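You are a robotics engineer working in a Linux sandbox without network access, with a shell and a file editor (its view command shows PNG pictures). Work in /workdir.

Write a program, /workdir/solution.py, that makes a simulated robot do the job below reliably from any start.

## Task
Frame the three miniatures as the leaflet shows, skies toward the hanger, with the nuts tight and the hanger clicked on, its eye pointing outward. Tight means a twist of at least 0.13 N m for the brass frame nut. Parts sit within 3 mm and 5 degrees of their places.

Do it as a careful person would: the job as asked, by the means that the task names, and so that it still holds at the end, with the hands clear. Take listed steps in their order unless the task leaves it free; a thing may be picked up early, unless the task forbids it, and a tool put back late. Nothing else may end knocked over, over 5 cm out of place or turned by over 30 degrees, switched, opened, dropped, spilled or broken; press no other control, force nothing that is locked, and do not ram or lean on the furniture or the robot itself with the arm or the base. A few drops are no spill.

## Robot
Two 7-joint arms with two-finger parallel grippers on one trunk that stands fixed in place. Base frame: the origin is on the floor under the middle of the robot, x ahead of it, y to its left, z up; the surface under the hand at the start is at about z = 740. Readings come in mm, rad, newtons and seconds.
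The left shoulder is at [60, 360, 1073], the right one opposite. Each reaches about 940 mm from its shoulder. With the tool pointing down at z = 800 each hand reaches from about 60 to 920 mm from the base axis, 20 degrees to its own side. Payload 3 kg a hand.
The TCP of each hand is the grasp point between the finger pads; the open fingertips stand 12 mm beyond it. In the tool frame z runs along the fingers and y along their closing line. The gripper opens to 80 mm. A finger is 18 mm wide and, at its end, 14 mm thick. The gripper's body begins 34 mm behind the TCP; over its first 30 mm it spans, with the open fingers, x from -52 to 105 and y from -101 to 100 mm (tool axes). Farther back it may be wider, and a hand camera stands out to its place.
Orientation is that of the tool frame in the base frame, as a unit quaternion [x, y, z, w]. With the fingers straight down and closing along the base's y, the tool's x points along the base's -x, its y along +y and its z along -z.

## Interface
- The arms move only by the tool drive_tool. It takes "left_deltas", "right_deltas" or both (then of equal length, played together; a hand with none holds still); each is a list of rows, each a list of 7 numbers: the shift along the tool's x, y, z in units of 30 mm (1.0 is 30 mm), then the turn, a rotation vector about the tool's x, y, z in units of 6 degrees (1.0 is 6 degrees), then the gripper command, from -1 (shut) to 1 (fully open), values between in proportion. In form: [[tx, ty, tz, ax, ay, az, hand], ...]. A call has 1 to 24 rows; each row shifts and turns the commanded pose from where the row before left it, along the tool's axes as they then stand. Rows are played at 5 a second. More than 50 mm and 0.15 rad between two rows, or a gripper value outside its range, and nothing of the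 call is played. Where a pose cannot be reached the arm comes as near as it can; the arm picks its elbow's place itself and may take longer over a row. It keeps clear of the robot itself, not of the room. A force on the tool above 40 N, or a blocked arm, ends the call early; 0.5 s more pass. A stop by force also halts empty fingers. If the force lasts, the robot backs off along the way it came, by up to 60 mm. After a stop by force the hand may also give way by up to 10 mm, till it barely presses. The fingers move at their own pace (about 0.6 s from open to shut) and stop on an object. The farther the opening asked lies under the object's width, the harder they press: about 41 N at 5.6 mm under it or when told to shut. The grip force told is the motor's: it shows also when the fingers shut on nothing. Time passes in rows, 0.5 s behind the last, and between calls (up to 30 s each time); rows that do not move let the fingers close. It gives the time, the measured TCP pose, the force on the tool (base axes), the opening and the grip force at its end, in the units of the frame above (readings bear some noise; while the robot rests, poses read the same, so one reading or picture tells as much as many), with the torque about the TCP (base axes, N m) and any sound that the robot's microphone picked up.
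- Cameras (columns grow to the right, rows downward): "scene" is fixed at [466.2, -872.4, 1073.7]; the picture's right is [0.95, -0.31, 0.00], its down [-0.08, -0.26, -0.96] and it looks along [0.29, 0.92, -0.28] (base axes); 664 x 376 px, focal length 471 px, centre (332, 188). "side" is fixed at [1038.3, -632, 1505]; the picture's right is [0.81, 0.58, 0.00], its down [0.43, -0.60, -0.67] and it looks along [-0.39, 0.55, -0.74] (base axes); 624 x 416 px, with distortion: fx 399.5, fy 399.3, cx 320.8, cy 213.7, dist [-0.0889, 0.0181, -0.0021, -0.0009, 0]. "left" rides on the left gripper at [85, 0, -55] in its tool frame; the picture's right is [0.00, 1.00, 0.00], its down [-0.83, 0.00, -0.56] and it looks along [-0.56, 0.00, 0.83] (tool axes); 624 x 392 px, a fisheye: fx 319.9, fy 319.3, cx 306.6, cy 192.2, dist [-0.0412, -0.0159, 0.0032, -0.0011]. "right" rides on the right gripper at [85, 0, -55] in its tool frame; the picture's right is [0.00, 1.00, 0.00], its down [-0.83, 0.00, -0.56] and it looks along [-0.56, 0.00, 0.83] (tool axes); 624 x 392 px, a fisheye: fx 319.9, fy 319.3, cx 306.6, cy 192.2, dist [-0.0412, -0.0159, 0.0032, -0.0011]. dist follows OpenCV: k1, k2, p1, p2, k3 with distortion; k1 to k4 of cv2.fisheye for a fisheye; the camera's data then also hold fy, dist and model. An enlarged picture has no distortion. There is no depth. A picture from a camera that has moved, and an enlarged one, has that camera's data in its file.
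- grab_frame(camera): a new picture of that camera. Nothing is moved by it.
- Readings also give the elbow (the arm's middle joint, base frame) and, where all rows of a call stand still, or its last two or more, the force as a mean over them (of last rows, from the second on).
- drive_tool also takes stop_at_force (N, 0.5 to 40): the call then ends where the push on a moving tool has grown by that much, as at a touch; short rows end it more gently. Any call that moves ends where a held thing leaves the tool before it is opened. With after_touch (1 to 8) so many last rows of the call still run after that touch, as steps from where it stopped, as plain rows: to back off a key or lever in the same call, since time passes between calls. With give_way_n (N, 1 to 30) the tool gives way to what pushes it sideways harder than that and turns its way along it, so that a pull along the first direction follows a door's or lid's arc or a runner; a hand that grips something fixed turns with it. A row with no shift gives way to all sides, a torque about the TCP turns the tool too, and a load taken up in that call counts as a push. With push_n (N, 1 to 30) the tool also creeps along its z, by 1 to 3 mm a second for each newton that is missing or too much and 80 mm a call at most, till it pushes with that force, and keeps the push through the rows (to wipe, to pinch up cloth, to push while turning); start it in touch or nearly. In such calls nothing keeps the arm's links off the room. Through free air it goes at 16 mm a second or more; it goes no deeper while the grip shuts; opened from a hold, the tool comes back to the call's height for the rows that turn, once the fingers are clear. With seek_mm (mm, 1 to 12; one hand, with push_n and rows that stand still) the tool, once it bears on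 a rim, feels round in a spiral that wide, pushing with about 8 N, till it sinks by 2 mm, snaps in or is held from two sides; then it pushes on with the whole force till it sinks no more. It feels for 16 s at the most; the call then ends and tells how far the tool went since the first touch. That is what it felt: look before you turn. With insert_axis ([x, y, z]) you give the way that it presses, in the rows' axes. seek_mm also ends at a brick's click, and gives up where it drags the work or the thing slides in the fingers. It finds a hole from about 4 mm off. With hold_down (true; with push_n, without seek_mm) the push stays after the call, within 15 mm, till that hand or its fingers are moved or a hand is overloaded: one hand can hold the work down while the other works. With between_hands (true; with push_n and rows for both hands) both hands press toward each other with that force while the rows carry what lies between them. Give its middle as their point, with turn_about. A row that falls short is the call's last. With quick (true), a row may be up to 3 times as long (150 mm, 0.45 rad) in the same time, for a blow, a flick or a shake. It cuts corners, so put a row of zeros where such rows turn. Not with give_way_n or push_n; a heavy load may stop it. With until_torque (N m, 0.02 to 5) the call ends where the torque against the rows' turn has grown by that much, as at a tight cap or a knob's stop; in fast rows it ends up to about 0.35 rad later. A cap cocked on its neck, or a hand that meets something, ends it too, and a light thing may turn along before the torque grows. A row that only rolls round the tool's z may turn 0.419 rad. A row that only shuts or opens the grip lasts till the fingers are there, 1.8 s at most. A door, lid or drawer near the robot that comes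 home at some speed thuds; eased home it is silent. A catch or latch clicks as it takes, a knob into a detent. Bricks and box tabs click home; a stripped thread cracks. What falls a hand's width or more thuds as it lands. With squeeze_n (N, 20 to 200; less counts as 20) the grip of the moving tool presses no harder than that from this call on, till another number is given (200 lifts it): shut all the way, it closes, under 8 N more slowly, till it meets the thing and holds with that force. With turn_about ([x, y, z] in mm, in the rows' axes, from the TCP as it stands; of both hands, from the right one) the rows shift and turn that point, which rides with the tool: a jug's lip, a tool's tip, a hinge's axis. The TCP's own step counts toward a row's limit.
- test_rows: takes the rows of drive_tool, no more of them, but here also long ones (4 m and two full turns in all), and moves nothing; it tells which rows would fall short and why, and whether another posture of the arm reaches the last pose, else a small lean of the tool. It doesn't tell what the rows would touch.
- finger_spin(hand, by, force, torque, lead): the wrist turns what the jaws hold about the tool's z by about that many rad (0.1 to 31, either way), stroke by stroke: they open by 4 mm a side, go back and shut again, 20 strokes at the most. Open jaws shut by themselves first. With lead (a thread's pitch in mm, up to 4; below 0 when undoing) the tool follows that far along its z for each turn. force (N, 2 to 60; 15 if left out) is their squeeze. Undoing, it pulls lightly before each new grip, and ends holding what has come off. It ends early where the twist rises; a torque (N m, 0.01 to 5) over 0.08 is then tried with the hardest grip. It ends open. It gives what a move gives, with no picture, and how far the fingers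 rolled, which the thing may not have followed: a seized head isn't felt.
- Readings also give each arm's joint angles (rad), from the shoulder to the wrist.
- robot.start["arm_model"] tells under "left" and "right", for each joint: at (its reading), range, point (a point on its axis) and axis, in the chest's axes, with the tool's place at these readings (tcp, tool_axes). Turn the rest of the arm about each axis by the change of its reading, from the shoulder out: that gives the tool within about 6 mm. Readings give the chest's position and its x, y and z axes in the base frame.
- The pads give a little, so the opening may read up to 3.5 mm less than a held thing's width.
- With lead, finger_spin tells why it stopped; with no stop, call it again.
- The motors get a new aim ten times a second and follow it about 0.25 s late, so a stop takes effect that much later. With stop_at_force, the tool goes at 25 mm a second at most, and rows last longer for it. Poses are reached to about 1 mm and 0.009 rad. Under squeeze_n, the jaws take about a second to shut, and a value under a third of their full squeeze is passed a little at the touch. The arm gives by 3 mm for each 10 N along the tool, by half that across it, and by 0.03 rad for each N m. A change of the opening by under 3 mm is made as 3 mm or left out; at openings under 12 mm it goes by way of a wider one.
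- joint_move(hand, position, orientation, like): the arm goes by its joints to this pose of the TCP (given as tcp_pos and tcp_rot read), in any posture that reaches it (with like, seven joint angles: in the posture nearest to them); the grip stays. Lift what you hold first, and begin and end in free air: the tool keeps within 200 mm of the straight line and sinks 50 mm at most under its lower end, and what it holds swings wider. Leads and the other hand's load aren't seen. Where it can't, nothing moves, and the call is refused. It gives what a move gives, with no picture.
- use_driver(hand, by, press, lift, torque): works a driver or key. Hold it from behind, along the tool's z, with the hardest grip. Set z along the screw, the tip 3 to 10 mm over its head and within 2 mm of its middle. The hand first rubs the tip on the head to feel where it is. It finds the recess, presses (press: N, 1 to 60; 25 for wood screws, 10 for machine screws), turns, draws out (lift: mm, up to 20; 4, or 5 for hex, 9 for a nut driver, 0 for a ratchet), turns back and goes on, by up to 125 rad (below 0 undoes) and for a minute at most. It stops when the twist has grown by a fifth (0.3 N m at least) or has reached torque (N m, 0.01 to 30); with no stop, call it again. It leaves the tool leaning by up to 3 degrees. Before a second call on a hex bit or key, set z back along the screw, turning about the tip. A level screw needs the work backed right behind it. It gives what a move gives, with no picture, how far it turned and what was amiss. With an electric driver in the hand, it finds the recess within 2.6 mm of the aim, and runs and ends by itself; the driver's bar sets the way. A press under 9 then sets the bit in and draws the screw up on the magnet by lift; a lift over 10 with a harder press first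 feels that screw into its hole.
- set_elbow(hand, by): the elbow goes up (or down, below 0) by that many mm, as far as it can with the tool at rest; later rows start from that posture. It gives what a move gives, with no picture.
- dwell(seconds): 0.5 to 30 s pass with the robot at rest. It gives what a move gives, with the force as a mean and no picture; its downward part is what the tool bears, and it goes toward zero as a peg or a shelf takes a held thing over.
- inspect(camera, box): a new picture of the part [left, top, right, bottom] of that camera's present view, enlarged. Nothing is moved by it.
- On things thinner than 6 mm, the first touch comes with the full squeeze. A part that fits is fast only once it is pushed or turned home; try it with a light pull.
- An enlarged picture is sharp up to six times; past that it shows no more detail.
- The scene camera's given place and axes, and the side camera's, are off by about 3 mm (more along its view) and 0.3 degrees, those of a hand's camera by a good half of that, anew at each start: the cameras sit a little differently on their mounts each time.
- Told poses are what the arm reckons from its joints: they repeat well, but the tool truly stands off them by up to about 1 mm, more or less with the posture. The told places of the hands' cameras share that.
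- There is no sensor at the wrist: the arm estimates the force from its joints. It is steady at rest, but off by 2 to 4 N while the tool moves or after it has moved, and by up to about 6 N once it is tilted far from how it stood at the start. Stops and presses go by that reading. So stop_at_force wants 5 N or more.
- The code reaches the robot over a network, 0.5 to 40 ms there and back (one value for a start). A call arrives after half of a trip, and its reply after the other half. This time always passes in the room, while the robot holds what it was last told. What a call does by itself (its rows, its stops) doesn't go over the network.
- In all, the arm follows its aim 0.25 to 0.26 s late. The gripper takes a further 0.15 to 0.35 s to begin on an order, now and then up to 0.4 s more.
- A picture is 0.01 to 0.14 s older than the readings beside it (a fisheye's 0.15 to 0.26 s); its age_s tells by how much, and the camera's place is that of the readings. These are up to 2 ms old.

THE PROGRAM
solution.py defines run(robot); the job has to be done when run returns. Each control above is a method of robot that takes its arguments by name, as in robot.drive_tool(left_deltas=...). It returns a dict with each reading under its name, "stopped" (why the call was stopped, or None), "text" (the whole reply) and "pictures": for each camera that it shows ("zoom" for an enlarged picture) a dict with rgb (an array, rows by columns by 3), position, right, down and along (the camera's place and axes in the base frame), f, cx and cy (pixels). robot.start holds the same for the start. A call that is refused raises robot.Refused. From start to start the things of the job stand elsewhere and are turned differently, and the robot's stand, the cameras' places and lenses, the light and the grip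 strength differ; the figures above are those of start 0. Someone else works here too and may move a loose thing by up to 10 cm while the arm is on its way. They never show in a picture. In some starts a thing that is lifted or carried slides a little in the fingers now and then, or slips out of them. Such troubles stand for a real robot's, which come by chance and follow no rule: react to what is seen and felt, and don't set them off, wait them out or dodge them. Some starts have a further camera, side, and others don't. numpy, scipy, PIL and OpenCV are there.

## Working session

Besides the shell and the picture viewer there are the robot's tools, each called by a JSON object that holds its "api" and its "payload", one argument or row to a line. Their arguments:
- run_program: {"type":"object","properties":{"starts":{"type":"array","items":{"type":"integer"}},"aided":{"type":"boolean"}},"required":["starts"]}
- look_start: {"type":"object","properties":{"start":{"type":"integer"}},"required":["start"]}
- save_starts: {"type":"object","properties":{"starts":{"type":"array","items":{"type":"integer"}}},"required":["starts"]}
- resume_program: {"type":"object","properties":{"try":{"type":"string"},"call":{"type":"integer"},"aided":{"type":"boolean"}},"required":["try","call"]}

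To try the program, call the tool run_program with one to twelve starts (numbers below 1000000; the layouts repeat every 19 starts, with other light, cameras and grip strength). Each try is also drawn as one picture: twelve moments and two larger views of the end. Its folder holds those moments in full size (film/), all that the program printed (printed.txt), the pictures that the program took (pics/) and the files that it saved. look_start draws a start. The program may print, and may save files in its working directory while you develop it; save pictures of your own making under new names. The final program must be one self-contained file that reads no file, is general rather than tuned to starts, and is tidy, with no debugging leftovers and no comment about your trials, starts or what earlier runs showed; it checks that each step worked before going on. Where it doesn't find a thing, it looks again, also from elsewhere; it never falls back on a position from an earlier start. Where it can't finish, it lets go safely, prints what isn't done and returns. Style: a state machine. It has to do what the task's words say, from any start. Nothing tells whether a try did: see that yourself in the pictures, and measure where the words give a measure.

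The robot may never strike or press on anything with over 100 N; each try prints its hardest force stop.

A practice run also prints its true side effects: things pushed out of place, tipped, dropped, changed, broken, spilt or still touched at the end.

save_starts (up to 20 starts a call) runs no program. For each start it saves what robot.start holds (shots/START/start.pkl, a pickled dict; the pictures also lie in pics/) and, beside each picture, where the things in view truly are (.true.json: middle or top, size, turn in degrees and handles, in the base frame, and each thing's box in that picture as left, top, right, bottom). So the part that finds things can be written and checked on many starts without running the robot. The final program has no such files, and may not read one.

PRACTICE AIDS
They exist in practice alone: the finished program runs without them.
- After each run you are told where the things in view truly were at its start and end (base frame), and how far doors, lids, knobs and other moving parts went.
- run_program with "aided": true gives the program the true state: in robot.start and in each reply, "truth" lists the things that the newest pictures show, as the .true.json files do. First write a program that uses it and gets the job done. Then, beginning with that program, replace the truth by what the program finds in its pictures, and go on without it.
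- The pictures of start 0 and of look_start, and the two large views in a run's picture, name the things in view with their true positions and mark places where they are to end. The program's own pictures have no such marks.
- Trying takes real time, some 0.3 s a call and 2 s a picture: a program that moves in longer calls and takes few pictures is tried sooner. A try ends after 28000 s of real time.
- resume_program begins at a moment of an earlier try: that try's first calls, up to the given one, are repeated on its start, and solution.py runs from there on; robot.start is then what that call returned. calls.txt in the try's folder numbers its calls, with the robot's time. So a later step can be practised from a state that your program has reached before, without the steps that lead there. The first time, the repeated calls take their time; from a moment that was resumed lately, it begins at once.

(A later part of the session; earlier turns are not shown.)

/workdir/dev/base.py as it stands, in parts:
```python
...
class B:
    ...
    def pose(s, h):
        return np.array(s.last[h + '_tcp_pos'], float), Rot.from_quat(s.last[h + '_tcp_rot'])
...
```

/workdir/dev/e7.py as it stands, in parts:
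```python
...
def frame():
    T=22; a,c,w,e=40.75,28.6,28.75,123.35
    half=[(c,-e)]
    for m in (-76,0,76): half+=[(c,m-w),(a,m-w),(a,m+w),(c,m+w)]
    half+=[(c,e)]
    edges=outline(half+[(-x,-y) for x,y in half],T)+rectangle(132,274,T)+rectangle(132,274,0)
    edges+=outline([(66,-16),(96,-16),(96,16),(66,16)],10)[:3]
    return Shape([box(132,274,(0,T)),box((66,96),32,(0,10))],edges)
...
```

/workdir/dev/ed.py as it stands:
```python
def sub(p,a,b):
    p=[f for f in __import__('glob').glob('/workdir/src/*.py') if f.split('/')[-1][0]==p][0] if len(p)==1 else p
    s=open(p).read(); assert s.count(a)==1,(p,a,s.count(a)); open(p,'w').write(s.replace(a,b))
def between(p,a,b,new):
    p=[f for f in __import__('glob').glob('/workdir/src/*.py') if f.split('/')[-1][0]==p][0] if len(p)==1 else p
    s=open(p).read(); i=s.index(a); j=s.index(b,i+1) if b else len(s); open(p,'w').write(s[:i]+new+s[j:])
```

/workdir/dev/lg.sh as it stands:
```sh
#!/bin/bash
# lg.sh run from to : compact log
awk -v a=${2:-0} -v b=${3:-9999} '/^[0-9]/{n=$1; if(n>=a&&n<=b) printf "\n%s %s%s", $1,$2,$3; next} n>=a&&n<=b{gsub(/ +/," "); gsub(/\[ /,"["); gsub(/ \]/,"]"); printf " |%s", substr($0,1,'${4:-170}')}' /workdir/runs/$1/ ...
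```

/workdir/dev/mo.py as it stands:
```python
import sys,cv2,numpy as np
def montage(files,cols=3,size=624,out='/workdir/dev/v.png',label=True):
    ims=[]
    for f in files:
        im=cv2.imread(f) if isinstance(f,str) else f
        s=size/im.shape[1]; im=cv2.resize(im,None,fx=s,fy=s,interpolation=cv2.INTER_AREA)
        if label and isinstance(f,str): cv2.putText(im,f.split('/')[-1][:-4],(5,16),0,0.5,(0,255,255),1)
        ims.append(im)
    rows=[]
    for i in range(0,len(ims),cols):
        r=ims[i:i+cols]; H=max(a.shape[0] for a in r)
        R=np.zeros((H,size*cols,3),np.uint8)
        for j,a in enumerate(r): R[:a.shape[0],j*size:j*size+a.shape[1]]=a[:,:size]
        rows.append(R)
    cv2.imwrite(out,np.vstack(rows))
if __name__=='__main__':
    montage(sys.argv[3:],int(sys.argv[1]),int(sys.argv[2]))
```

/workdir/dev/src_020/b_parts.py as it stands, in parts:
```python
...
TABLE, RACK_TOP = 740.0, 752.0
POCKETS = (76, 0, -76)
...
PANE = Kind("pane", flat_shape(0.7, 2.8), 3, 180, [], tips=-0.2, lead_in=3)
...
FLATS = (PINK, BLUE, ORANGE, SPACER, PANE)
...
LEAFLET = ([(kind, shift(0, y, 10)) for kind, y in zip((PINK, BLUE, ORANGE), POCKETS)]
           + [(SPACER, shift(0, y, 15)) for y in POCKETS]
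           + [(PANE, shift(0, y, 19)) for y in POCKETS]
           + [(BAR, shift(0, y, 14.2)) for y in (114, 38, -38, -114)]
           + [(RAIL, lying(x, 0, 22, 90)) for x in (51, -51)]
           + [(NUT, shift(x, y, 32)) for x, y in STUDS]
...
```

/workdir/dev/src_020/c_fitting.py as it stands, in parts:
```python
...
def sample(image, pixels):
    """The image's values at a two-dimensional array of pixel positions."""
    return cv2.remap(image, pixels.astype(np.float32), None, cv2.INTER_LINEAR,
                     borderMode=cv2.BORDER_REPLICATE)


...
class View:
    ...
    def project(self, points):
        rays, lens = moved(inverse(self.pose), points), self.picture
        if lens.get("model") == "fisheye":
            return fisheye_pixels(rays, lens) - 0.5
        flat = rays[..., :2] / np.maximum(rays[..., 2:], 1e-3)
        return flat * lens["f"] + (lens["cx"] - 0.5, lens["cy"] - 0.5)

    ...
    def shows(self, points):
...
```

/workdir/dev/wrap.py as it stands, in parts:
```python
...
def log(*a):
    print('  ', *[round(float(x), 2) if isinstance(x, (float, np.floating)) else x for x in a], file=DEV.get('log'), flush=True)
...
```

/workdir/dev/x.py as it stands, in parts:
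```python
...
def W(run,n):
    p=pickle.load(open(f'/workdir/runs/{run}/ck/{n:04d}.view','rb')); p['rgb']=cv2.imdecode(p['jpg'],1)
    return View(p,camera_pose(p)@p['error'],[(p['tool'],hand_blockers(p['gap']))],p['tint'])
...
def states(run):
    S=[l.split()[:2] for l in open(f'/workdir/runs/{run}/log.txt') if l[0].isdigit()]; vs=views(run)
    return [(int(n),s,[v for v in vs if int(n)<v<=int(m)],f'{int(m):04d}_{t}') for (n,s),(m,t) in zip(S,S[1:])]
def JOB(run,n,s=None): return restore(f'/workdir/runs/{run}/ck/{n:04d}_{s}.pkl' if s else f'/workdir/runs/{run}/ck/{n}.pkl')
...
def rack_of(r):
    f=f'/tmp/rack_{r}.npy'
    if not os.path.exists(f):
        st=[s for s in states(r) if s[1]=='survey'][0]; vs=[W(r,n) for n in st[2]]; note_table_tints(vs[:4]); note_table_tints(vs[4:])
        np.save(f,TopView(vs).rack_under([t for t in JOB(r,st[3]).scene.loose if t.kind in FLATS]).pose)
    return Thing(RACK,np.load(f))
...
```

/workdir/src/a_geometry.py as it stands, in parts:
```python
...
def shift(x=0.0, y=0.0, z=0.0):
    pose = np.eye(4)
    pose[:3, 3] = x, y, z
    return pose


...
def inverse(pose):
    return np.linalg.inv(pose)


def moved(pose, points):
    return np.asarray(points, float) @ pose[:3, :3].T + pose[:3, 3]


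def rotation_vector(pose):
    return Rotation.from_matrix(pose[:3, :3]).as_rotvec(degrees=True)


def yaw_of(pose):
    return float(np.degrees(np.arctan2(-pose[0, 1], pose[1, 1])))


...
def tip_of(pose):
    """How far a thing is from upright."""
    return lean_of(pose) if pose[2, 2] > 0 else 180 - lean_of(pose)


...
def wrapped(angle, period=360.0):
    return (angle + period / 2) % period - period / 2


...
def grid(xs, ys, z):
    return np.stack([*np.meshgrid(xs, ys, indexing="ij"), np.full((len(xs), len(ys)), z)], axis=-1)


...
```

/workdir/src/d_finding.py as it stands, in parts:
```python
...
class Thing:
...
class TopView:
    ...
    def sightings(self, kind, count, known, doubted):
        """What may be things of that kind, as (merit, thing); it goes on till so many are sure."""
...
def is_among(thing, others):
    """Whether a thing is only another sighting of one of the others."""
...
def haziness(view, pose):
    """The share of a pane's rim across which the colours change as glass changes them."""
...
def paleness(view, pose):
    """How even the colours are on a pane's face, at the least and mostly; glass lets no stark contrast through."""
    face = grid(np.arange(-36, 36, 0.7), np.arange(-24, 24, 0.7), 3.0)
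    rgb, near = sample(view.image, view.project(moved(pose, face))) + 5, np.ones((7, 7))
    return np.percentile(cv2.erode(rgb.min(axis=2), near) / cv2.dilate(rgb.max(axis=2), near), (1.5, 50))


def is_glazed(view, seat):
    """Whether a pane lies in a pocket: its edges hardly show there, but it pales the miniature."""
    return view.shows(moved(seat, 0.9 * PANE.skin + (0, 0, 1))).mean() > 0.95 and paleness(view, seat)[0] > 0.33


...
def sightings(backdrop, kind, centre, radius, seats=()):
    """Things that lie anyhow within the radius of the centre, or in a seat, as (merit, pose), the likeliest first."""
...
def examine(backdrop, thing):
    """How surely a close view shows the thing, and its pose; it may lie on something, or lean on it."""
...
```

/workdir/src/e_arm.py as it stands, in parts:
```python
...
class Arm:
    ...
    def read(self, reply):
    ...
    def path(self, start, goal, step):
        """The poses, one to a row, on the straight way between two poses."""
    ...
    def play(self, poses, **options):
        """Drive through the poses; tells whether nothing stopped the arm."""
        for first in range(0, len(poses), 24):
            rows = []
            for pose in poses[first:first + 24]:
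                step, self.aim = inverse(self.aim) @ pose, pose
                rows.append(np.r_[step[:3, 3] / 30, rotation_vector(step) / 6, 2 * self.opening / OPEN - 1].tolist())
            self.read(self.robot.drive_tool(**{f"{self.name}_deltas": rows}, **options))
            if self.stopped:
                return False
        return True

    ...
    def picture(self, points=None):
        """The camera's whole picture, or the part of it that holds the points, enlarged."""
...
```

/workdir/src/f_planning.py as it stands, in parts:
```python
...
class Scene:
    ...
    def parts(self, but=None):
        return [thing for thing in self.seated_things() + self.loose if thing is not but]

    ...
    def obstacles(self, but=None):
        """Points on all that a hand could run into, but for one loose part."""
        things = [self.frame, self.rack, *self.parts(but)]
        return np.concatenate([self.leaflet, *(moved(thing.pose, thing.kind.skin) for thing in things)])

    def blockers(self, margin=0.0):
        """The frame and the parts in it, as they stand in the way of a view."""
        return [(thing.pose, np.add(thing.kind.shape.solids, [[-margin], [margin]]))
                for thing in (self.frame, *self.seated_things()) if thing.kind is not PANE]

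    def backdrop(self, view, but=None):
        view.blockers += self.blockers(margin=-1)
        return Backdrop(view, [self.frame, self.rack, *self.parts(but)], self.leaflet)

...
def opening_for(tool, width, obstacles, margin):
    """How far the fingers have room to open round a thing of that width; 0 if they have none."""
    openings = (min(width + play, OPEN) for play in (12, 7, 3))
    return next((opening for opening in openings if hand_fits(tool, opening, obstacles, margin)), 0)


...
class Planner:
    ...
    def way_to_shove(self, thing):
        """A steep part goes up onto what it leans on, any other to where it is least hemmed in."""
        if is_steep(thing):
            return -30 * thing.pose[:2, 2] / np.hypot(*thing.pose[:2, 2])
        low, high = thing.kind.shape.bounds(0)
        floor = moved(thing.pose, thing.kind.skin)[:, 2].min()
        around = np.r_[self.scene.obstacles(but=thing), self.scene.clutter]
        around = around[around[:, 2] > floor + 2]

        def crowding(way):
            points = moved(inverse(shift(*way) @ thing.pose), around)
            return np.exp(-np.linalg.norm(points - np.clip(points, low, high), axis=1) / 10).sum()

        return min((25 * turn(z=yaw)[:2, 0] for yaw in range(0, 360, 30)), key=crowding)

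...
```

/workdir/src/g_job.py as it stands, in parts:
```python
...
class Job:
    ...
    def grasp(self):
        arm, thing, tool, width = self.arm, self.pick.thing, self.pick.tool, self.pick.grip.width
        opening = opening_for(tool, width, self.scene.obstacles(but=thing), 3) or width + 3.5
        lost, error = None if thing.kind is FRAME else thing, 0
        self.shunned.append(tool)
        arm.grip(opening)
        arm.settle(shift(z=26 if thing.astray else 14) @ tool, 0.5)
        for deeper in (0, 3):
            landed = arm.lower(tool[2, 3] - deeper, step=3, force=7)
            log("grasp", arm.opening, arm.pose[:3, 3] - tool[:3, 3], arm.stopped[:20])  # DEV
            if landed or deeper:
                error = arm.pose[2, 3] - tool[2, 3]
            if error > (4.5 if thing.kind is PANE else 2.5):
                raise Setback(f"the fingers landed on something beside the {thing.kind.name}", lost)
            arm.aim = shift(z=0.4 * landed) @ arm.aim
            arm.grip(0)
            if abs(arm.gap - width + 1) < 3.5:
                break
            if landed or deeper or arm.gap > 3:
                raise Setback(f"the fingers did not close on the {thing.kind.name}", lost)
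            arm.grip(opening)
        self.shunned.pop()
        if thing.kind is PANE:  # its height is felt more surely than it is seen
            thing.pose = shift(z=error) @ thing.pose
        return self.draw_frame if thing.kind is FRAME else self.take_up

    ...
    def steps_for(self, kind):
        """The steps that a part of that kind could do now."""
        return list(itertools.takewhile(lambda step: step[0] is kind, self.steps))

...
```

```bash
cd /workdir; python3 - <<'EOF'
import glob,re
out=[]
for f in sorted(glob.glob('runs/0[12][90]_start*/log.txt')):
    rim=None
    for l in open(f):
        if l[0].isdigit(): n=l.split()[0]
        if ' rim ' in l: rim=float(l.split()[1])
        if 'insert pane' in l and rim is not None:
            z=float(re.findall(r'\[(.*?)\]',l)[0].split()[2]); out.append((round(rim-z,1),round(z,1),f.split('/')[1][1:3]+'s'+f.split('start')[1].split('/')[0],n))
out.sort(); print([o for o in out if o[0]<2.1]); print([o[0] for o in out if o[0]>=2.1])
EOF
dev/lg.sh 020_start31 330 345 110
```

```text
[(-0.2, 2.5, '20s31', '251'), (-0.1, 2.8, '20s33', '541'), (-0.1, 3.2, '19s23', '221'), (0.0, 2.8, '20s33', '572'), (0.0, 2.9, '20s33', '583'), (0.0, 3.0, '20s33', '594'), (0.1, 2.3, '20s30', '193'), (0.1, 3.3, '20s31', '579'), (0.1, 3.4, '20s31', '551'), (0.2, 2.3, '20s31', '277'), (0.2, 2.6, '20s33', '552'), (0.2, 2.8, '20s33', '454'), (0.2, 3.2, '20s31', '600'), (0.2, 3.4, '20s31', '592'), (0.3, 0.7, '20s33', '819'), (0.3, 0.7, '20s33', '828'), (0.3, 2.6, '20s33', '493'), (0.3, 2.7, '20s33', '562'), (0.3, 2.8, '20s33', '445'), (0.3, 2.8, '20s33', '483'), (0.3, 2.9, '19s23', '245'), (0.4, 0.9, '20s33', '808'), (0.4, 1.6, '20s33', '318'), (0.4, 2.1, '20s31', '270'), (0.4, 2.1, '20s33', '691'), (0.4, 2.1, '20s33', '711'), (0.4, 2.1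, '20s33', '720'), (0.4, 2.2, '20s31', '261'), (0.4, 2.2, '20s31', '296'), (0.4, 2.2, '20s33', '700'), (0.4, 2.4, '20s33', '247'), (0.4, 2.4, '20s33', '907'), (0.4, 2.5, '20s31', '289'), (0.4, 2.8, '19s23', '230'), (0.5, 1.5, '20s33', '343'), (0.5, 1.7, '20s33', '352'), (0.5, 2.0, '20s33', '732'), (0.5, 2.1, '20s33', '953'), (0.5, 2.3, '20s33', '255'), (0.5, 2.5, '20s33', '658'), (0.5, 2.7, '20s33', '465'), (0.5, 2.7, '20s33', '473'), (0.5, 2.7, '20s33', '643'), (0.5, 3.2, '20s31', '559'), (0.5, 3.2, '20s31', '570'), (0.6, 0.8, '20s33', '795'), (0.6, 1.7, '20s33', '311'), (0.6, 1.7, '20s33', '325'), (0.6, 1.8, '20s33', '917'), (0.6, 2.1, '20s33', '263'), (0.6, 2.1, '20s33', '925'), (0.6, 2.2, '20s33', '619'), (0.6, 2.3, '20s33', '236'), (0.6, 2.4, '20s33', '943'), (0.6, 2.5, '19s45', '332'), (0.6, 2.5, '20s25', '167'), (0.7, 0.7, '20s33', '773'), (0.7, 1.0, '20s33', '784'), (0.7, 2.4, '20s33', '667'), (0.8, 2.0, '20s33', '651'), (0.8, 2.3, '20s33', '936'), (0.8, 2.5, '20s33', '741'), (0.9, 1.5, '20s33', '333'), (0.9, 2.2, '20s33', '630'), (1.0, 0.1, '20s28', '188'), (1.4, -0.1, '20s28', '200'), (1.4, 1.5, '20s33', '160'), (1.5, -0.2, '20s28', '212'), (1.7, 1.2, '20s27', '145'), (1.8, 0.0, '20s28', '222'), (1.9, 0.9, '20s28', '241'), (2.0, 0.3, '20s28', '264')]
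[2.2, 2.2, 2.4, 2.4, 2.4, 2.4, 2.4, 2.5, 2.5, 2.6, 2.6, 2.6, 2.6, 2.6, 2.7, 2.7, 2.7, 2.7, 2.8, 2.8, 2.8, 2.8, 2.8, 2.8, 2.8, 2.8, 2.9, 2.9, 2.9, 2.9, 3.0, 3.0, 3.0, 3.0, 3.0, 3.1, 3.2, 3.2, 3.2, 3.2, 3.2, 3.2, 3.3, 3.3, 3.3, 3.3, 3.4, 3.5, 3.5, 3.5, 3.6, 3.6, 3.9, 4.1, 6.9, 7.1]
334 align[7] | SETBACK the pane slipped out of the fingers
337 seek[7] | frame 0.99 [1.04 -0.81] 741.84 [-0.09 -0.05] -0.56 | examine pane 0.4 [21.07 -32.81 12.59] [680.5 -37.4 746.32] 7.77 | examine pane 0.45 [-2.1 25.31 1.93] [582.53 -36.1 761.58] 28.64 | examine pane 0.46 [-2.87 2.01 -11.19] [582.24 114.21 748.92] 26.63
342 seek[7] | frame 0.85 [1.04 0.87] 741.32 [-0.04 -0.5] -0.62 | examine pane 0.95 [-2.52 -32.53 -31.08] [600.88 -9.83 746.93] 13.49
345 plan[7] | pick right pane [612.82 -10.41 752.52] -0.3 0.4 578.23 0.8 None
345 look[7] | examine pane 1.21 [-0.97 0.41 -0.11] [601.85 -10.21 746.72] 13.13
```

```bash
cd /workdir; cat > dev/tglz.py <<'EOF'
exec(open('/workdir/dev/x.py').read())
log=lambda *a:None
import collections
C=collections.Counter(); cases=[]
for d in sorted(glob.glob('/workdir/runs/019_*')+glob.glob('/workdir/runs/020_*')):
    r=os.path.basename(d); S=states(r); o=[]
    for i,(n,s,vs,nx) in enumerate(S):
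        if s!='seek' or not vs: continue
        j=JOB(r,S[i-1][3])
        if j.lost.kind is not PANE: continue
        fr=JOB(r,nx).scene.frame; j.scene.frame=fr
        v=W(r,vs[0]); v.blockers+=j.scene.blockers(-1); t=''
        for k,seat in LEAFLET[6:9]:
            done=any(np.allclose(seat,x[1]) for x in j.scene.seated); P=fr.pose@seat
            sh=v.shows(moved(P,0.9*PANE.skin+(0,0,1))).mean()>0.95; g=is_glazed(v,P); C[done,bool(sh),bool(g)]+=1
            t+='-' if not sh else ('S' if g else '!') if done else 'G' if g else '.'
        o.append(f'{n}{t}')
        # truth: next successful grasp of an astray pane with no shove in between
        for k in range(i+1,len(S)):
            if S[k][1] in('shove','draw_frame','tick_off'): break
            if S[k][1]=='grasp':
                p=JOB(r,S[k-1][3]).pick
                if p.thing.kind is PANE and p.thing.astray and S[k][3].endswith('carry'): cases.append((r,S[i-1][3],nx,vs[0],p.thing.pose))
                break
    if o: print(r,' '.join(o))
print(C); pickle.dump(cases,open('/workdir/dev/pcases.pkl','wb')); print(len(cases))
EOF
OMP_NUM_THREADS=1 python3 dev/tglz.py
```

```text
019_start12 221SS. 231SS. 237SS- 242SS- 248SS. 253SS. 287SS- 302SS- 308SS- 341!!. 351!!. 357!!. 365!!. 373!!. 405!S.
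019_start21 238.S- 253.SS 259.SS 271.SS 329.SS 335.SS
019_start23 208-SG
019_start45 168G.- 177G.- 187G.- 199G.- 208G.- 220G.- 252..- 257..- 263G.- 267..- 273..-
019_start51 245SG.
019_start54 155.-- 164--- 174--- 184--- 193--- 207--- 218--- 247--- 285S--
019_start6 257--- 266--- 271--- 276--- 281--- 286--- 296--- 334S.. 339S.. 345S.- 350S.- 356S.- 361S.- 368S.- 373S.- 381S.- 391S.- 396S.- 430S.- 435S.- 440S.- 446S.- 453S.- 458S.- 466S.- 474S.- 500S.- 511S.-
020_start28 152G.- 161G.- 167G.- 173G.-
020_start29 186..S
020_start31 181G.- 184G.- 196G.- 206G.- 219G.- 231..- 235..- 237..- 337--- 342--- 353--- 419--- 421--- 423--- 428--. 432-S. 434--- 438--- 443--- 449--- 476--- 478--- 480--- 484--. 489-S. 491--- 494--- 499--- 503--- 534---
020_start33 174G.- 177G.- 181G.- 184--- 189--- 192--- 197--- 202--. 204--. 278G.- 282G.- 297G.- 372--- 381--- 394--- 433-.. 890--- 994--- 996--- 1001--- 1006--- 1008--- 1013-.. 1016--- 1019--- 1024---
020_start36 210-SG 214-SG
Counter({(False, False, False): 174, (False, True, False): 89, (True, True, True): 59, (True, False, False): 43, (False, True, True): 26, (True, True, False): 11})
28<string>:24: DeprecationWarning: Pickle, copy, and deepcopy support will be removed from itertools in Python 3.14.
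```

```bash
cd /workdir; cat > /tmp/g.py <<'EOF'
exec(open('/workdir/dev/x.py').read())
ims=[]
for r,n,k in [('019_start23',208,2),('019_start45',168,0),('019_start45',263,0),('019_start51',245,1),('020_start28',152,0),('020_start31',181,0),('020_start33',174,0),('020_start33',278,0),('020_start36',210,2),('019_start12',341,1),('020_start31',231,0),('019_start45',252,0)]:
    s=[x for x in states(r) if x[0]==n and x[1]=='seek'][0]; v=W(r,s[2][0]); fr=JOB(r,s[3]).scene.frame; P=fr.pose@LEAFLET[6+k][1]
    g=grid(np.arange(60,-60,-.35),np.arange(60,-60,-.35),3.); im=sample(v.picture['rgb'],v.project(moved(P,g)))[...,::-1].copy()
    cv2.putText(im,f'{r[1:3]}s{r[9:]}:{n}',(5,20),0,.7,(0,255,255),2); ims.append(im)
montage(ims,4,340)
EOF
OMP_NUM_THREADS=1 python3 /tmp/g.py 2>&1 | grep -v Deprec
```

```text
(no output)
```

View /workdir/dev/v.png

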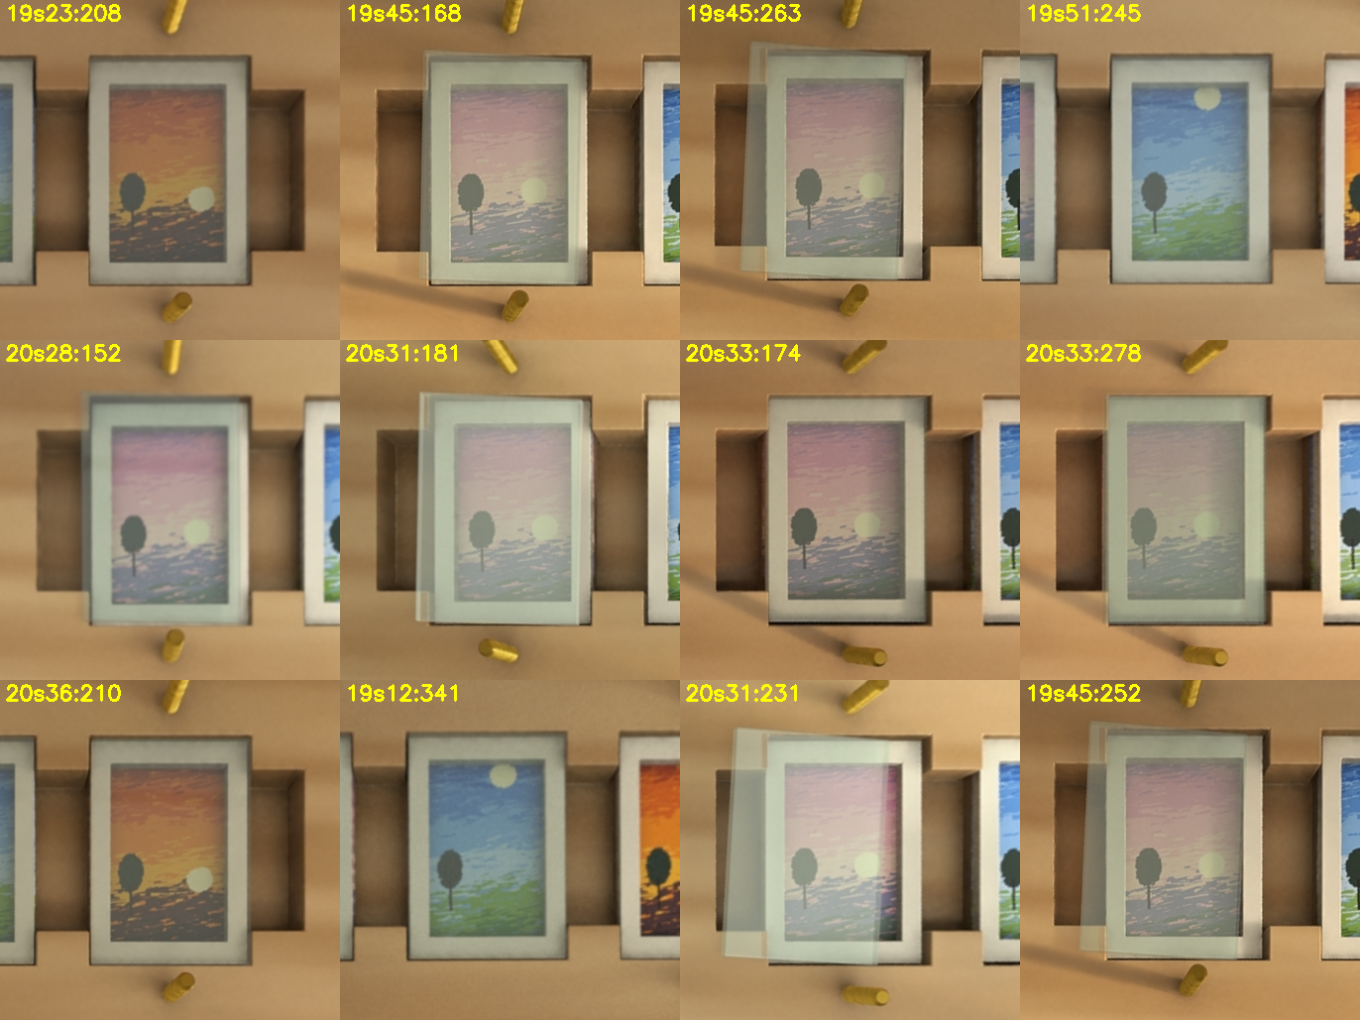

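```bash
cd /workdir; cat dev/slips.py; for a in "019_start23 200 208" "019_start45 155 168" "019_start51 236 245" "020_start28 138 152" "020_start31 168 181" "020_start33 155 174" "020_start36 198 210"; do echo "== $a"; dev/lg.sh $a 80 | grep -v '^[0-9]* seek\|^[0-9]* look\|^[0-9]* plan' | cut -c1-420; done
```

```text
import glob,re,ast,sys,numpy as np
def calls(r):
    o={}
    for l in open(f'{r}/log_calls.txt'):
        m=re.match(r'(\d+) (\w+) (left|right) (\[.*?\]) (\[.*?\]) (\[.*?\]) (\S+) (q \[.*?\])?(.*)',l)
        if m: o[int(m[1])]=(m[2],m[3],*[ast.literal_eval(m[k]) for k in (4,5,6,7)],m[9])
    return o
if __name__=='__main__':
  for r in sorted(glob.glob('runs/'+sys.argv[1])):
    c=calls(r); Ls=open(r+'/log.txt').read().split('\n')
    for i,l in enumerate(Ls):
        if 'slipped' in l and 'INJECT' not in Ls[i-1]:
            n=int(Ls[i+1].split()[0]); st=[x for x in Ls[:i] if x[0].isdigit()]
            g=[x for x in st if 'grasp' in x][-1]
            if n>1300: continue
            print(r[5:],n,l.split()[2],st[-1].split()[1],'since grasp',n-int(g.split()[0]),' '.join(f"z{c[k][2][2]:.0f}/g{c[k][5]:.1f}" for k in range(n-4,n+1) if k in c),c[n][6][:70])
== 019_start23 200 208
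203 align[8] | INJECT pane | SETBACK the pane slipped out of the fingers
== 019_start45 155 168
159 align[6] | held 0.75 [0.22 -0.12 0.] [-0.04 -0.03 0.01] | frame 0.84 [-0.05 0.37] 742.8 [0.02 -0.18] 0.03
161 insert[6] | rim 2.76 | SETBACK the pane slipped out of the fingers
== 019_start51 236 245
241 align[7] | INJECT pane | SETBACK the pane slipped out of the fingers
== 020_start28 138 152
139 check[5] | frame 0.94 [-0.03 -0.07] 740.98 [0.03 -0.09] -6.35 | check spacer 0.87 [0.74 0. -0.09] [0.1 0.54 0.15] 0.22
143 grasp[6] | settle 1 [0.28 -0.07 0.28] 0.17 | grasp 63.0 [-0.12 0.33 -0.52] 
149 align[6] | SETBACK the pane slipped out of the fingers
== 020_start31 168 181
172 align[6] | held 0.8 [0.23 -0.23 0.01] [-0.06 0.06 0.01] | frame 0.89 [-0.18 0.62] 741.65 [0.48 0.] 0.26
174 insert[6] | rim 2.66 | SETBACK the pane slipped out of the fingers
== 020_start33 155 174
158 align[6] | held 0.65 [-1.58 -0.45 -0.01] [-0.35 -0.02 0.3] | frame 0.87 [0.27 0.5] 742.7 [0.07 -0.28] 0.17
160 insert[6] | rim 2.87 | settle 6 [-0.31 0.07 -0.13] -0.11 | insert pane [0.79 -0.03 1.47] -0.11 0.5 stopped in row 9
171 align[6] | SETBACK the pane slipped out of the fingers
== 020_start36 198 210
200 align[8] | held 0.67 [0.14 0.34 0.02] [-0.01 -0.04 -0.16] | frame 0.93 [-0.01 -0.07] 742.2 [0.03 -0.31] -0.6
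202 insert[8] | rim 3.18 | SETBACK the pane slipped out of the fingers
```

```bash
cd /workdir; for a in "019_start45 161 167" "020_start31 174 180" "020_start36 202 209" "020_start28 146 151" "020_start33 168 173"; do set -- $a; echo "== $a"; awk -v a=$2 -v b=$3 '$1>=a && $1<=b' runs/$1/log_calls.txt | sed 's/  */ /g; s/drive_tool //; s/q \[[^]]*\]//' | cut -c1-200; done; python3 dev/slips.py '020_*' | cut -c1-170
```

```text
== 019_start45 161 167
162 left [775.8, 129.4, 779.3] [-0.6, -0.4, 0.2] [0.01, 0.0, -0.11] 54.7  
163 left [776.2, 129.1, 776.1] [-0.5, -0.7, 0.0] [0.02, -0.02, -0.15] 54.7  stopped in row 9 (left hand): the force on the tool changed by as much as was asked; the commanded pose now lies on the row'
164 left [775.4, 125.8, 779.6] [-0.9, -1.4, -0.2] [0.11, -0.09, -0.1] 54.7  
165 left [775.5, 126.0, 780.0] [0.2, -0.8, -1.5] [0.04, -0.08, -0.05] 54.7  
166 left [775.5, 127.2, 783.6] [-0.7, -0.5, -2.5] [0.1, -0.11, 0.09] 0.0  stopped in row 3 (left hand): the held thing left the tool; the commanded pose is now the measured one
167 left [775.5, 127.1, 783.9] [-0.7, -0.7, -2.5] [0.1, -0.09, 0.08] 6.0  
== 020_start31 174 180
175 left [725.5, 228.8, 780.2] [0.5, 1.1, 0.6] [-0.1, 0.25, -0.01] 54.9  
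176 left [725.5, 228.9, 775.9] [0.9, 0.2, 1.9] [-0.01, 0.29, 0.01] 54.9  stopped in row 9 (left hand): the force on the tool changed by as much as was asked; the commanded pose now lies on the row's l
177 left [725.5, 225.0, 780.4] [0.8, 0.5, 2.1] [-0.07, 0.29, 0.05] 54.9  
178 left [724.4, 225.6, 779.9] [2.7, 0.4, 1.9] [-0.01, 0.47, -0.03] 54.9  
179 left [725.4, 226.1, 782.3] [0.1, 0.6, 2.5] [-0.03, 0.26, 0.0] 44.7  stopped in row 4 (left hand): the held thing left the tool; the commanded pose is now the measured one
180 left [725.0, 226.1, 782.4] [0.3, 0.3, 2.4] [0.04, 0.28, -0.02] 51.0  
== 020_start36 202 209
203 left [736.1, -47.3, 780.1] [0.6, -0.5, 0.9] [0.17, 0.12, 0.08] 55.0  
204 left [735.7, -47.5, 777.1] [1.3, 0.0, 0.9] [0.13, 0.26, 0.0] 55.0  stopped in row 10 (left hand): the force on the tool changed by as much as was asked; the commanded pose now lies on the row's li
205 left [736.0, -51.0, 780.5] [0.8, 0.0, 0.4] [-0.05, 0.2, 0.03] 55.0  
206 left [735.9, -51.2, 781.0] [-1.1, 0.4, 0.2] [0.03, -0.08, 0.14] 55.0  
207 left [735.7, -51.2, 781.0] [0.0, -0.7, -0.4] [0.14, 0.04, 0.15] 55.0  
208 left [735.9, -51.1, 780.8] [0.1, 0.3, -0.2] [0.02, 0.24, 0.09] 0.0  stopped in row 4 (left hand): the held thing left the tool; the commanded pose is now the measured one
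209 left [735.8, -51.1, 780.8] [0.1, 0.3, -0.1] [0.03, 0.23, 0.08] 6.0  
== 020_start28 146 151
146 left [776.8, 271.3, 778.0] [-1.2, -2.1, -0.6] [0.06, -0.21, 0.11] 62.7  
147 left [776.4, 271.7, 763.2] [-0.2, -0.8, -1.0] [0.02, -0.19, 0.14] 62.7  
148 left [776.4, 271.6, 763.2] [-0.4, -0.7, -0.8] [0.01, -0.22, 0.15] 54.7  
149 left [776.4, 271.2, 793.2] [0.7, -1.2, 1.0] [0.12, 0.02, 0.08] 54.7  
150 left [781.1, 157.5, 816.0] [-1.1, -0.9, 1.6] [0.08, -0.17, 0.05] 25.8  stopped in row 8 (left hand): the held thing left the tool; the commanded pose is now the measured one
151 left [781.1, 157.4, 816.2] [0.9, -0.8, 0.7] [0.1, 0.07, 0.0] 32.3  
== 020_start33 168 173
168 left [724.8, 226.0, 781.2] [0.0, -1.6, -0.2] [0.13, -0.09, 0.12] 54.8  
169 left [723.8, 226.2, 780.7] [0.6, 0.0, -0.1] [0.04, 0.03, 0.03] 54.8  
170 left [724.9, 226.1, 775.3] [0.9, 0.3, 2.0] [-0.06, -0.08, 0.06] 54.8  stopped in row 9 (left hand): the force on the tool changed by as much as was asked; the commanded pose now lies on the row's 
171 left [724.0, 226.1, 805.3] [1.1, 0.2, -0.7] [-0.02, -0.07, 0.09] 54.8  
172 left [723.9, 226.3, 818.5] [0.8, -1.4, 0.5] [0.08, -0.13, 0.13] 21.5  stopped in row 4 (left hand): the held thing left the tool; the commanded pose is now the measured one
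173 left [724.0, 226.3, 818.4] [0.9, -1.4, 0.7] [0.09, -0.13, 0.13] 27.3  
020_start28 150 pane align since grasp 7 z778/g62.7 z763/g62.7 z763/g54.7 z793/g54.7 z816/g25.8  stopped in row 8 (left hand): the held thing left the tool; the comma
020_start29 184 pane align since grasp 6 z779/g67.8 z764/g67.8 z764/g54.7 z793/g54.7 z814/g0.0  stopped in row 11 (left hand): the held thing left the tool; the comm
020_start31 68 orange align since grasp 6 z780/g67.8 z765/g67.8 z765/g54.9 z795/g54.9 z810/g44.7  stopped in row 4 (left hand): the held thing left the tool; the comma
020_start31 114 spacer grasp since grasp 6 z778/g67.8 z765/g67.8 z764/g67.8 z765/g54.9 z795/g44.7  stopped in row 6 (left hand): the held thing left the tool; the comma
020_start31 179 pane insert since grasp 12 z780/g54.9 z776/g54.9 z780/g54.9 z780/g54.9 z782/g44.7  stopped in row 4 (left hand): the held thing left the tool; the comma
020_start31 335 pane align since grasp 7 z766/g67.8 z752/g67.8 z752/g54.9 z782/g54.9 z814/g0.0  stopped in row 8 (left hand): the held thing left the tool; the comma
020_start31 948 nut grasp since grasp 7 z770/g32.7 z770/g32.7 z756/g32.7 z756/g19.8 z786/g0.0  stops so far: 1, the hardest at 40 N | stopped in row 6 (right hand):
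020_start33 126 spacer align since grasp 8 z780/g67.9 z765/g67.9 z765/g54.8 z794/g54.8 z811/g0.0  stopped in row 15 (left hand): the held thing left the tool; the comm
020_start33 172 pane align since grasp 20 z781/g54.8 z781/g54.8 z775/g54.8 z805/g54.8 z818/g21.5  stopped in row 4 (left hand): the held thing left the tool; the comma
020_start33 276 pane insert since grasp 47 z776/g54.8 z806/g54.8 z818/g54.8 z781/g44.7  stopped in row 5 (left hand): the held thing left the tool; the comma
020_start33 295 pane insert since grasp 8 z777/g54.8 z807/g54.8 z820/g54.8 z781/g44.7  stopped in row 5 (left hand): the held thing left the tool; the comma
020_start33 431 pane align since grasp 11 z754/g67.9 z754/g67.9 z753/g54.8 z780/g54.8 z813/g0.0  stopped in row 7 (left hand): the held thing left the tool; the comma
020_start36 208 pane insert since grasp 13 z777/g55.0 z780/g55.0 z781/g55.0 z781/g55.0 z781/g0.0  stopped in row 4 (left hand): the held thing left the tool; the comma
```

```bash
cd /workdir; cat > /tmp/g.py <<'EOF'
exec(open('/workdir/dev/x.py').read())
log=lambda *a:None
ims=[]
L=[]
for r,a,b in [('019_start23',208,216),('019_start45',168,226),('019_start51',245,255),('020_start28',152,185),('020_start31',181,228),('020_start33',174,184),('020_start33',278,306),('020_start36',210,222)]:
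    S=states(r)
    for i,(n,s,vs,nx) in enumerate(S):
        if a<=n<=b and s in('look','seek'): L+=[(r,S[i-1][3],nx,v) for v in (vs if s=='look' else vs[1:2])]
for r,ck,nx,n in L[int(sys.argv[1])::2]:
    j=JOB(r,ck); j.scene.frame=JOB(r,nx).scene.frame; j.scene.rack=rack_of(r); j.scene.loose=[t for t in j.scene.loose if not t.astray]; v=W(r,n); b=j.scene.backdrop(v)
    for k,seat in j.steps_for(PANE):
        P=j.scene.frame.pose@seat
        if v.shows(moved(P,0.9*PANE.skin+(0,0,1))).mean()>0.95:
            m,p=examine(b,Thing(PANE,P,v.eye,True)); d=inverse(P)@p
            T=[(np.round(moved(inverse(P),x['centre']),1).tolist(),x['tilt']) for x in v.picture.get('truth') or [] if 'pane' in x['name'] and np.hypot(*(x['centre']-P[:3,3])[:2])<20]
            print(r[1:3],r[9:],n,'pale %.2f'%paleness(v,P)[0],'m %.2f'%m,d[:3,3].round(1),rotation_vector(d).round(1),*T,flush=True)
EOF
for k in 0 1; do OMP_NUM_THREADS=1 python3 -W ignore /tmp/g.py $k > /tmp/o$k 2>&1 & done; wait; cat /tmp/o0 /tmp/o1 | sort | sed 's/  */ /g'
```

```text
19 23 211 pale 0.43 m 0.61 [ 0.4 0.3 -2.8] [-0.1 0.3 0.1] ([0.0, 0.0, 1.0], 0)
19 23 213 pale 0.44 m 0.80 [ 0.7 -0. -3. ] [-0.1 0.3 0. ] ([0.0, 0.0, 1.0], 0)
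19 45 171 pale 0.52 m 1.01 [ 0.3 3.2 -0.5] [-1.9 -1.7 -0.8] ([-0.3, 2.8, 2.2], 3)
19 45 173 pale 0.52 m 1.00 [0.4 3.1 1.1] [ 3.4 0.1 -1.1] ([-0.3, 2.8, 2.2], 3)
19 45 180 pale 0.51 m 1.02 [ 0.3 3.4 -0.3] [-1.6 -1.7 -0.7] ([0.7, 2.8, 2.2], 3)
19 45 183 pale 0.45 m 1.03 [ 0.7 3.9 -0.9] [ 3.7 -1.3 -1.3] ([0.7, 2.8, 2.2], 3)
19 45 191 pale 0.52 m 1.03 [ 0.2 3.2 -0.5] [-1.8 -1.7 -0.8] ([0.7, 2.8, 2.2], 3)
19 45 193 pale 0.13 m 0.00 [-0.9 0.3 0.6] [-0. 0.2 0.1]
19 45 193 pale 0.52 m 0.67 [-0.2 2.1 -1.4] [-0. 0.2 0.1] ([0.7, 2.8, 2.2], 3)
19 45 202 pale 0.48 m 0.95 [0.3 6.5 2. ] [ 3. 0.6 -2.5] ([0.7, 5.8, 2.2], 3)
19 45 204 pale 0.48 m 0.95 [0.8 6.4 1.4] [ 3.4 0.1 -2.5] ([0.7, 5.8, 2.2], 3)
19 45 211 pale 0.48 m 0.95 [0.4 6.6 1.9] [ 3.1 0.4 -2.5] ([0.7, 5.8, 2.2], 3)
19 45 213 pale 0.48 m 0.93 [0.7 6.1 1.3] [ 3.5 0.1 -2.4] ([0.7, 5.8, 2.2], 3)
19 45 216 pale 0.43 m 0.91 [1.4 6.8 0.2] [ 4. -2. -2.8] ([0.7, 5.8, 2.2], 3)
19 45 224 pale 0.49 m 0.96 [0.5 6.3 1.9] [ 3.1 0.5 -2.1] ([0.7, 5.8, 2.2], 3)
19 51 248 pale 0.50 m 0.85 [ 1.7 -0.3 -3.4] [0. 0.1 0.1] ([1.3, 1.0, 1.0], 0)
19 51 250 pale 0.51 m 0.83 [ 1.6 -0.3 -3.4] [0. 0.1 0.1] ([1.3, 1.0, 1.0], 0)
20 28 155 pale 0.50 m 0.91 [0.4 3.4 1.3] [3. 0.2 0.3]
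20 28 157 pale 0.50 m 0.93 [ 2.2 -0.2 -2.9] [2.5 0.1 0.1]
20 28 164 pale 0.49 m 0.95 [-0.8 2.8 -1.5] [-0.1 -0.2 0.2]
20 28 166 pale 0.23 m 0.00 [-0.5 1.9 0.6] [-0.1 -0.2 0.1]
20 28 166 pale 0.34 m 0.56 [ 6.1 7.2 -0.4] [15.8 -3.5 2.6]
20 28 170 pale 0.49 m 0.77 [-0.1 3.5 -0.1] [6. 1.2 0.6]
20 28 172 pale 0.22 m 0.00 [-0. 2. 1.6] [-0.2 0. 0.1]
20 28 172 pale 0.44 m 0.65 [-0.5 2.9 0.5] [-0.2 0. 0.2]
20 28 176 pale 0.50 m 0.96 [-0.3 3.2 0.6] [ 1.3 -1.7 0.6]
20 28 178 pale 0.50 m 0.97 [-0.6 3.6 1.2] [-0. 0. 0.3]
20 31 184 pale 0.66 m 0.72 [-2.8 -1.5 9.5] [7.6 5.2 1.3]
20 31 187 pale 0.64 m 0.89 [ 0.5 3.7 -0.8] [-2.5 -2. -1. ]
20 31 190 pale 0.66 m 0.99 [-1.8 2. 4. ] [ 3.9 2.2 -0.5]
20 31 199 pale 0.64 m 0.85 [-0.8 7.1 2.5] [ 7.6 -1.8 -0.2]
20 31 201 pale 0.19 m 0.00 [-0.9 1.6 0.7] [-0.2 -0. 0. ]
20 31 201 pale 0.65 m 0.85 [0.3 6.4 1.4] [ 1.9 -1.3 -0.6]
20 31 209 pale 0.39 m 0.79 [-0.5 8.9 1.1] [ 4. -0.1 2.6]
20 31 213 pale 0.30 m 0.83 [1.4 8.9 1. ] [ 4.1 -1.6 2.4]
20 31 223 pale 0.34 m 0.90 [ 1.5 10. -2. ] [ 4.1 -0.7 2.6]
20 31 225 pale 0.32 m 0.91 [-0.3 9.4 1.5] [ 3.7 -0. 2.6]
20 33 177 pale 0.41 m 0.71 [ 1.7 -2.4 -6.8] [-0.1 -0.1 0.2]
20 33 180 pale 0.43 m 0.54 [-4.3 -3.1 11.7] [-24. 23.1 87.2]
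20 33 184 pale 0.43 m 0.77 [ 0.9 -0.3 -3.4] [0. 0.3 0.1]
20 33 281 pale 0.56 m 0.69 [0.7 6.2 2.3] [12.7 0. -0. ]
20 33 285 pale 0.57 m 0.90 [-1.2 2.9 2.8] [-0.2 0.2 -0.2]
20 33 287 pale 0.54 m 0.86 [-1.2 3.4 1.8] [-0.2 0.2 -0.2]
20 33 300 pale 0.54 m 0.96 [1.9 3.6 0. ] [ 0. 0.3 -0.3]
20 33 302 pale 0.54 m 0.97 [-1.8 3.6 1.9] [ 0. 0.3 -0.1]
20 36 213 pale 0.40 m 0.46 [ 0.8 -0.2 -3.2] [ 0. 0.2 -0.1]
20 36 222 pale 0.39 m 1.00 [-0.6 -1.6 -0.1] [-0.1 0. -0.2]
```

```bash
cd /workdir; for a in "019_start45 169 232" "020_start28 153 186" "020_start31 182 245" "020_start36 211 232"; do echo "== $a"; dev/lg.sh $a 90 | grep -v '^[0-9]* seek\|^[0-9]* look' | sed 's/| settle[^|]*//' | cut -c1-200; done
```

```text
== 019_start45 169 232
171 plan[6] | pick left pane [776.15 125.76 770.38] 0.11 0.0 672.27 0.8 None
173 grasp[6] | grasp 59.5 [0.01 0.29 8.98] stopped in row 8 (le | SETBACK the fingers landed on something beside the pane
180 plan[6] | pick left pane [776.14 125.97 770.56] -179.89 0.0 672.17 0.8 None
183 grasp[6] | grasp 59.5 [0.06 0.57 8.42] stopped in row 9 (le | SETBACK the fingers landed on something beside the pane
191 plan[6] | pick left pane [776.1 125.78 773.27] -89.9 0.0 671.8 0.8 [21.65 12.5]
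202 plan[6] | pick left pane [776.29 126.71 770.63] 0.05 0.0 672.07 0.8 None
204 grasp[6] | grasp 59.5 [0.77 -0.07 8.5] stopped in row 9 (le | SETBACK the fingers landed on something beside the pane
211 plan[6] | pick left pane [786.76 131.65 772.92] -2.33 17.9 632.28 -2.5 None
213 plan[6] | pick left pane [776.6 126.75 770.72] -179.93 0.0 672.33 0.8 None
216 grasp[6] | grasp 59.5 [0.44 -0.24 8.67] stopped in row 9 (le | SETBACK the fingers landed on something beside the pane
224 plan[6] | SETBACK the work makes no headway
225 survey[6] | survey 0.73 ('fram', 774, 50, 743, 0, 0.73) ('pane', 776, 127, 758, 0, 9.0) ('rail', 585,
== 020_start28 153 186
155 plan[6] | pick left pane [782.02 159.68 774.59] -6.05 5.0 656.65 0.8 None
157 grasp[6] | grasp 59.5 [0.26 -0.2 7.1] stopped in row 9 (le | SETBACK the fingers landed on something beside the pane
164 plan[6] | pick left pane [781.19 159.78 774.7] -96.18 0.0 666.7 -2.5 [-21.65 -12.5]
170 plan[6] | pick left pane [790.9 163.4 770.54] -96.2 0.0 675.61 0.8 [21.65 12.5]
176 plan[6] | pick left pane [803.76 157.66 774.81] -5.84 9.82 659.19 0.8 None
178 grasp[6] | grasp 59.5 [-0.19 0.15 1.12] 
186 align[6] | held 0.64 [-0.7 -0.94 0.01] [-0.1 -0.04 -0.11] | frame 0.96 [0.07 -0.02] 741.57 [0.09 0.1] -6.38
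== 020_start31 182 245
188 plan[6] | pick left pane [725.66 228.45 771.77] -1.26 4.0 595.16 -2.5 None
190 grasp[6] | grasp 68.0 [-0.68 -0.52 -0.09]  | SETBACK the fingers did not close on the pane
199 plan[6] | pick left pane [724.88 232. 779.97] -91.25 0.0 595.36 -2.5 [-21.65 12.5]
209 plan[6] | pick left pane [724.38 234.26 777.76] -178.54 0.0 594.78 0.8 [-21.65 12.5]
223 plan[6] | pick left pane [725.76 235.26 777.38] 2.37 0.0 596.0 -2.5 [21.65 12.5]
240 plan[6] | pick left pane [702.43 242.42 775.52] -3.86 4.32 575.54 0.8 None
242 grasp[6] | grasp 59.5 [-0.11 0.57 0.32] 
== 020_start36 211 232
219 plan[8] | pick right pane [736.65 -53.26 769.6] -0.75 0.0 661.97 -2.5 None
222 grasp[8] | grasp 59.5 [0.35 -0.37 -0.29] 
228 align[8] | held 0.82 [-1.23 -0.28 -0.01] [-0.15 -0.04 0.02] | frame 0.96 [0.09 -0.53] 742.82 [0.06 -0.2] -0.77
230 insert[8] | rim 3.85 | insert pane [0.72 -0.48 -3.25] 0.04 0.48 
```

```bash
cd /workdir; cat > /tmp/p2.py <<'EOF'
exec(open('dev/ed.py').read())
sub('f','for play in (12, 7, 3))','for play in range(12, 2, -1))')
sub('g','self.scene.obstacles(but=thing), 3) or width + 3.5','self.scene.obstacles(but=thing), 0.7 if thing.astray else 3) or width + 3.5')
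sub('f','''        """A steep part goes up onto what it leans on, any other to where it is least hemmed in."""
''','''        """A part that hangs in a pocket goes into it, a steep one up onto what it leans on, any other
        to where it is least hemmed in."""
        frame = self.scene.frame.pose
        if thing.kind in FLATS and abs(wrapped(yaw_of(thing.pose) - yaw_of(frame), 180)) < 10:
            for way in (frame @ shift(y=y) - thing.pose for y in POCKETS):
                if np.hypot(*way[:2, 3]) < 14:
                    return 1.5 * way[:2, 3]
''')
EOF
python3 /tmp/p2.py
cat > dev/tpane.py <<'EOF'
exec(open('/workdir/dev/x.py').read())
log=lambda *a:None
C=pickle.load(open('/workdir/dev/pcases.pkl','rb'))
_ag=agreement
def lenient(top):
    def f(seen,expected):
        if seen.ndim<3: return _ag(seen,expected)
        k=np.clip(np.linalg.norm(seen,axis=-1)/(np.linalg.norm(expected,axis=-1)+1e-3),1,top)
        return _ag(seen,expected*k[...,None])
    return f
for r,ck,nx,n,pose in C[int(sys.argv[1])::2]:
    j=JOB(r,ck); j.scene.frame=JOB(r,nx).scene.frame; j.scene.rack=rack_of(r); v=W(r,n); b=j.scene.backdrop(v); mid=Thing(PANE,pose).middle
    c=np.r_[j.lookouts[0],TABLE+15]; sh=v.shows(moved(pose,PANE.shape.points)).mean()
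    if sh<.6 or np.abs(c-mid)[:2].max()>115: continue
    o=[]
    for top in eval(sys.argv[2]):
        agreement=lenient(top); S=[]
        for m,p in sightings(b,PANE,c,110):
            th=Thing(PANE,p,v.eye)
            if m>.38 and not is_among(th,j.scene.parts()+[s[1] for s in S]): S.append((m,th))
        o.append(' '.join(f'{m:.2f}@{np.hypot(*(th.middle-mid)[:2]):.0f}' for m,th in S[:3]))
    print(r[1:3],r[9:],n,f'sh{sh:.1f} tip{tip_of(pose):.0f} hz{haziness(v,pose):.1f}',' | '.join(o),flush=True)
EOF
for k in 0 1; do OMP_NUM_THREADS=1 timeout 570 python3 -W ignore dev/tpane.py $k '(1,3)' > /tmp/o$k 2>&1 & done; wait; cat /tmp/o0 /tmp/o1 | sort | sed 's/  */ /g'
```

```text
 ^^^^^^
 ^^^^^^
 ~~~~~~~^^^
 ~~~~~~~^^^
 ~~~~~^^^^^^^^^^^^^^^^^^^^^^^^
 ~~~~~^^^^^^^^^^^^^^^^^^^^^^^^
 c=np.r_[j.lookouts[0],TABLE+15]; sh=v.shows(moved(pose,PANE.shape.points)).mean()
 c=np.r_[j.lookouts[0],TABLE+15]; sh=v.shows(moved(pose,PANE.shape.points)).mean()
 item_ndim = np.ndim(item)
 item_ndim = np.ndim(item)
 return a.ndim
 return a.ndim
 return asarray(a).ndim
 return asarray(a).ndim
 File "/workdir/dev/tpane.py", line 13, in <module>
 File "/workdir/dev/tpane.py", line 13, in <module>
AttributeError: 'tuple' object has no attribute 'ndim'
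AttributeError: 'tuple' object has no attribute 'ndim'
During handling of the above exception, another exception occurred:
During handling of the above exception, another exception occurred:
Traceback (most recent call last):
Traceback (most recent call last):
Traceback (most recent call last):
Traceback (most recent call last):
ValueError: setting an array element with a sequence. The requested array has an inhomogeneous shape after 1 dimensions. The detected shape was (2,) + inhomogeneous part.
ValueError: setting an array element with a sequence. The requested array has an inhomogeneous shape after 1 dimensions. The detected shape was (2,) + inhomogeneous part.
```

```bash
cd /workdir; sed -i 's/c=np.r_\[j.lookouts\[0\],TABLE+15\]/lo=j.lookouts[0]; c=np.r_[lo[0][:2] if isinstance(lo,tuple) else lo,TABLE+15]/' dev/tpane.py
for k in 0 1; do OMP_NUM_THREADS=1 timeout 570 python3 -W ignore dev/tpane.py $k '(1,3)' > /tmp/o$k 2>&1 & done; wait; cat /tmp/o0 /tmp/o1 | sort | sed 's/  */ /g' | head -40
```

```text
 ~~~~~^^^^^^^^^^^^^^^^^^^^^^^^^^^^^^^^^^^^^^^^^^^^^^^^^^^^
 ~~~~~^^^^^^^^^^^^^^^^^^^^^^^^^^^^^^^^^^^^^^^^^^^^^^^^^^^^
 lo=j.lookouts[0]; c=np.r_[lo[0][:2] if isinstance(lo,tuple) else lo,TABLE+15]; sh=v.shows(moved(pose,PANE.shape.points)).mean()
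 lo=j.lookouts[0]; c=np.r_[lo[0][:2] if isinstance(lo,tuple) else lo,TABLE+15]; sh=v.shows(moved(pose,PANE.shape.points)).mean()
 res = self.concatenate(tuple(objs), axis=axis)
 res = self.concatenate(tuple(objs), axis=axis)
 File "/workdir/dev/tpane.py", line 13, in <module>
 File "/workdir/dev/tpane.py", line 13, in <module>
Traceback (most recent call last):
Traceback (most recent call last):
ValueError: all the input arrays must have same number of dimensions, but the array at index 0 has 2 dimension(s) and the array at index 1 has 1 dimension(s)
ValueError: all the input arrays must have same number of dimensions, but the array at index 0 has 2 dimension(s) and the array at index 1 has 1 dimension(s)
```

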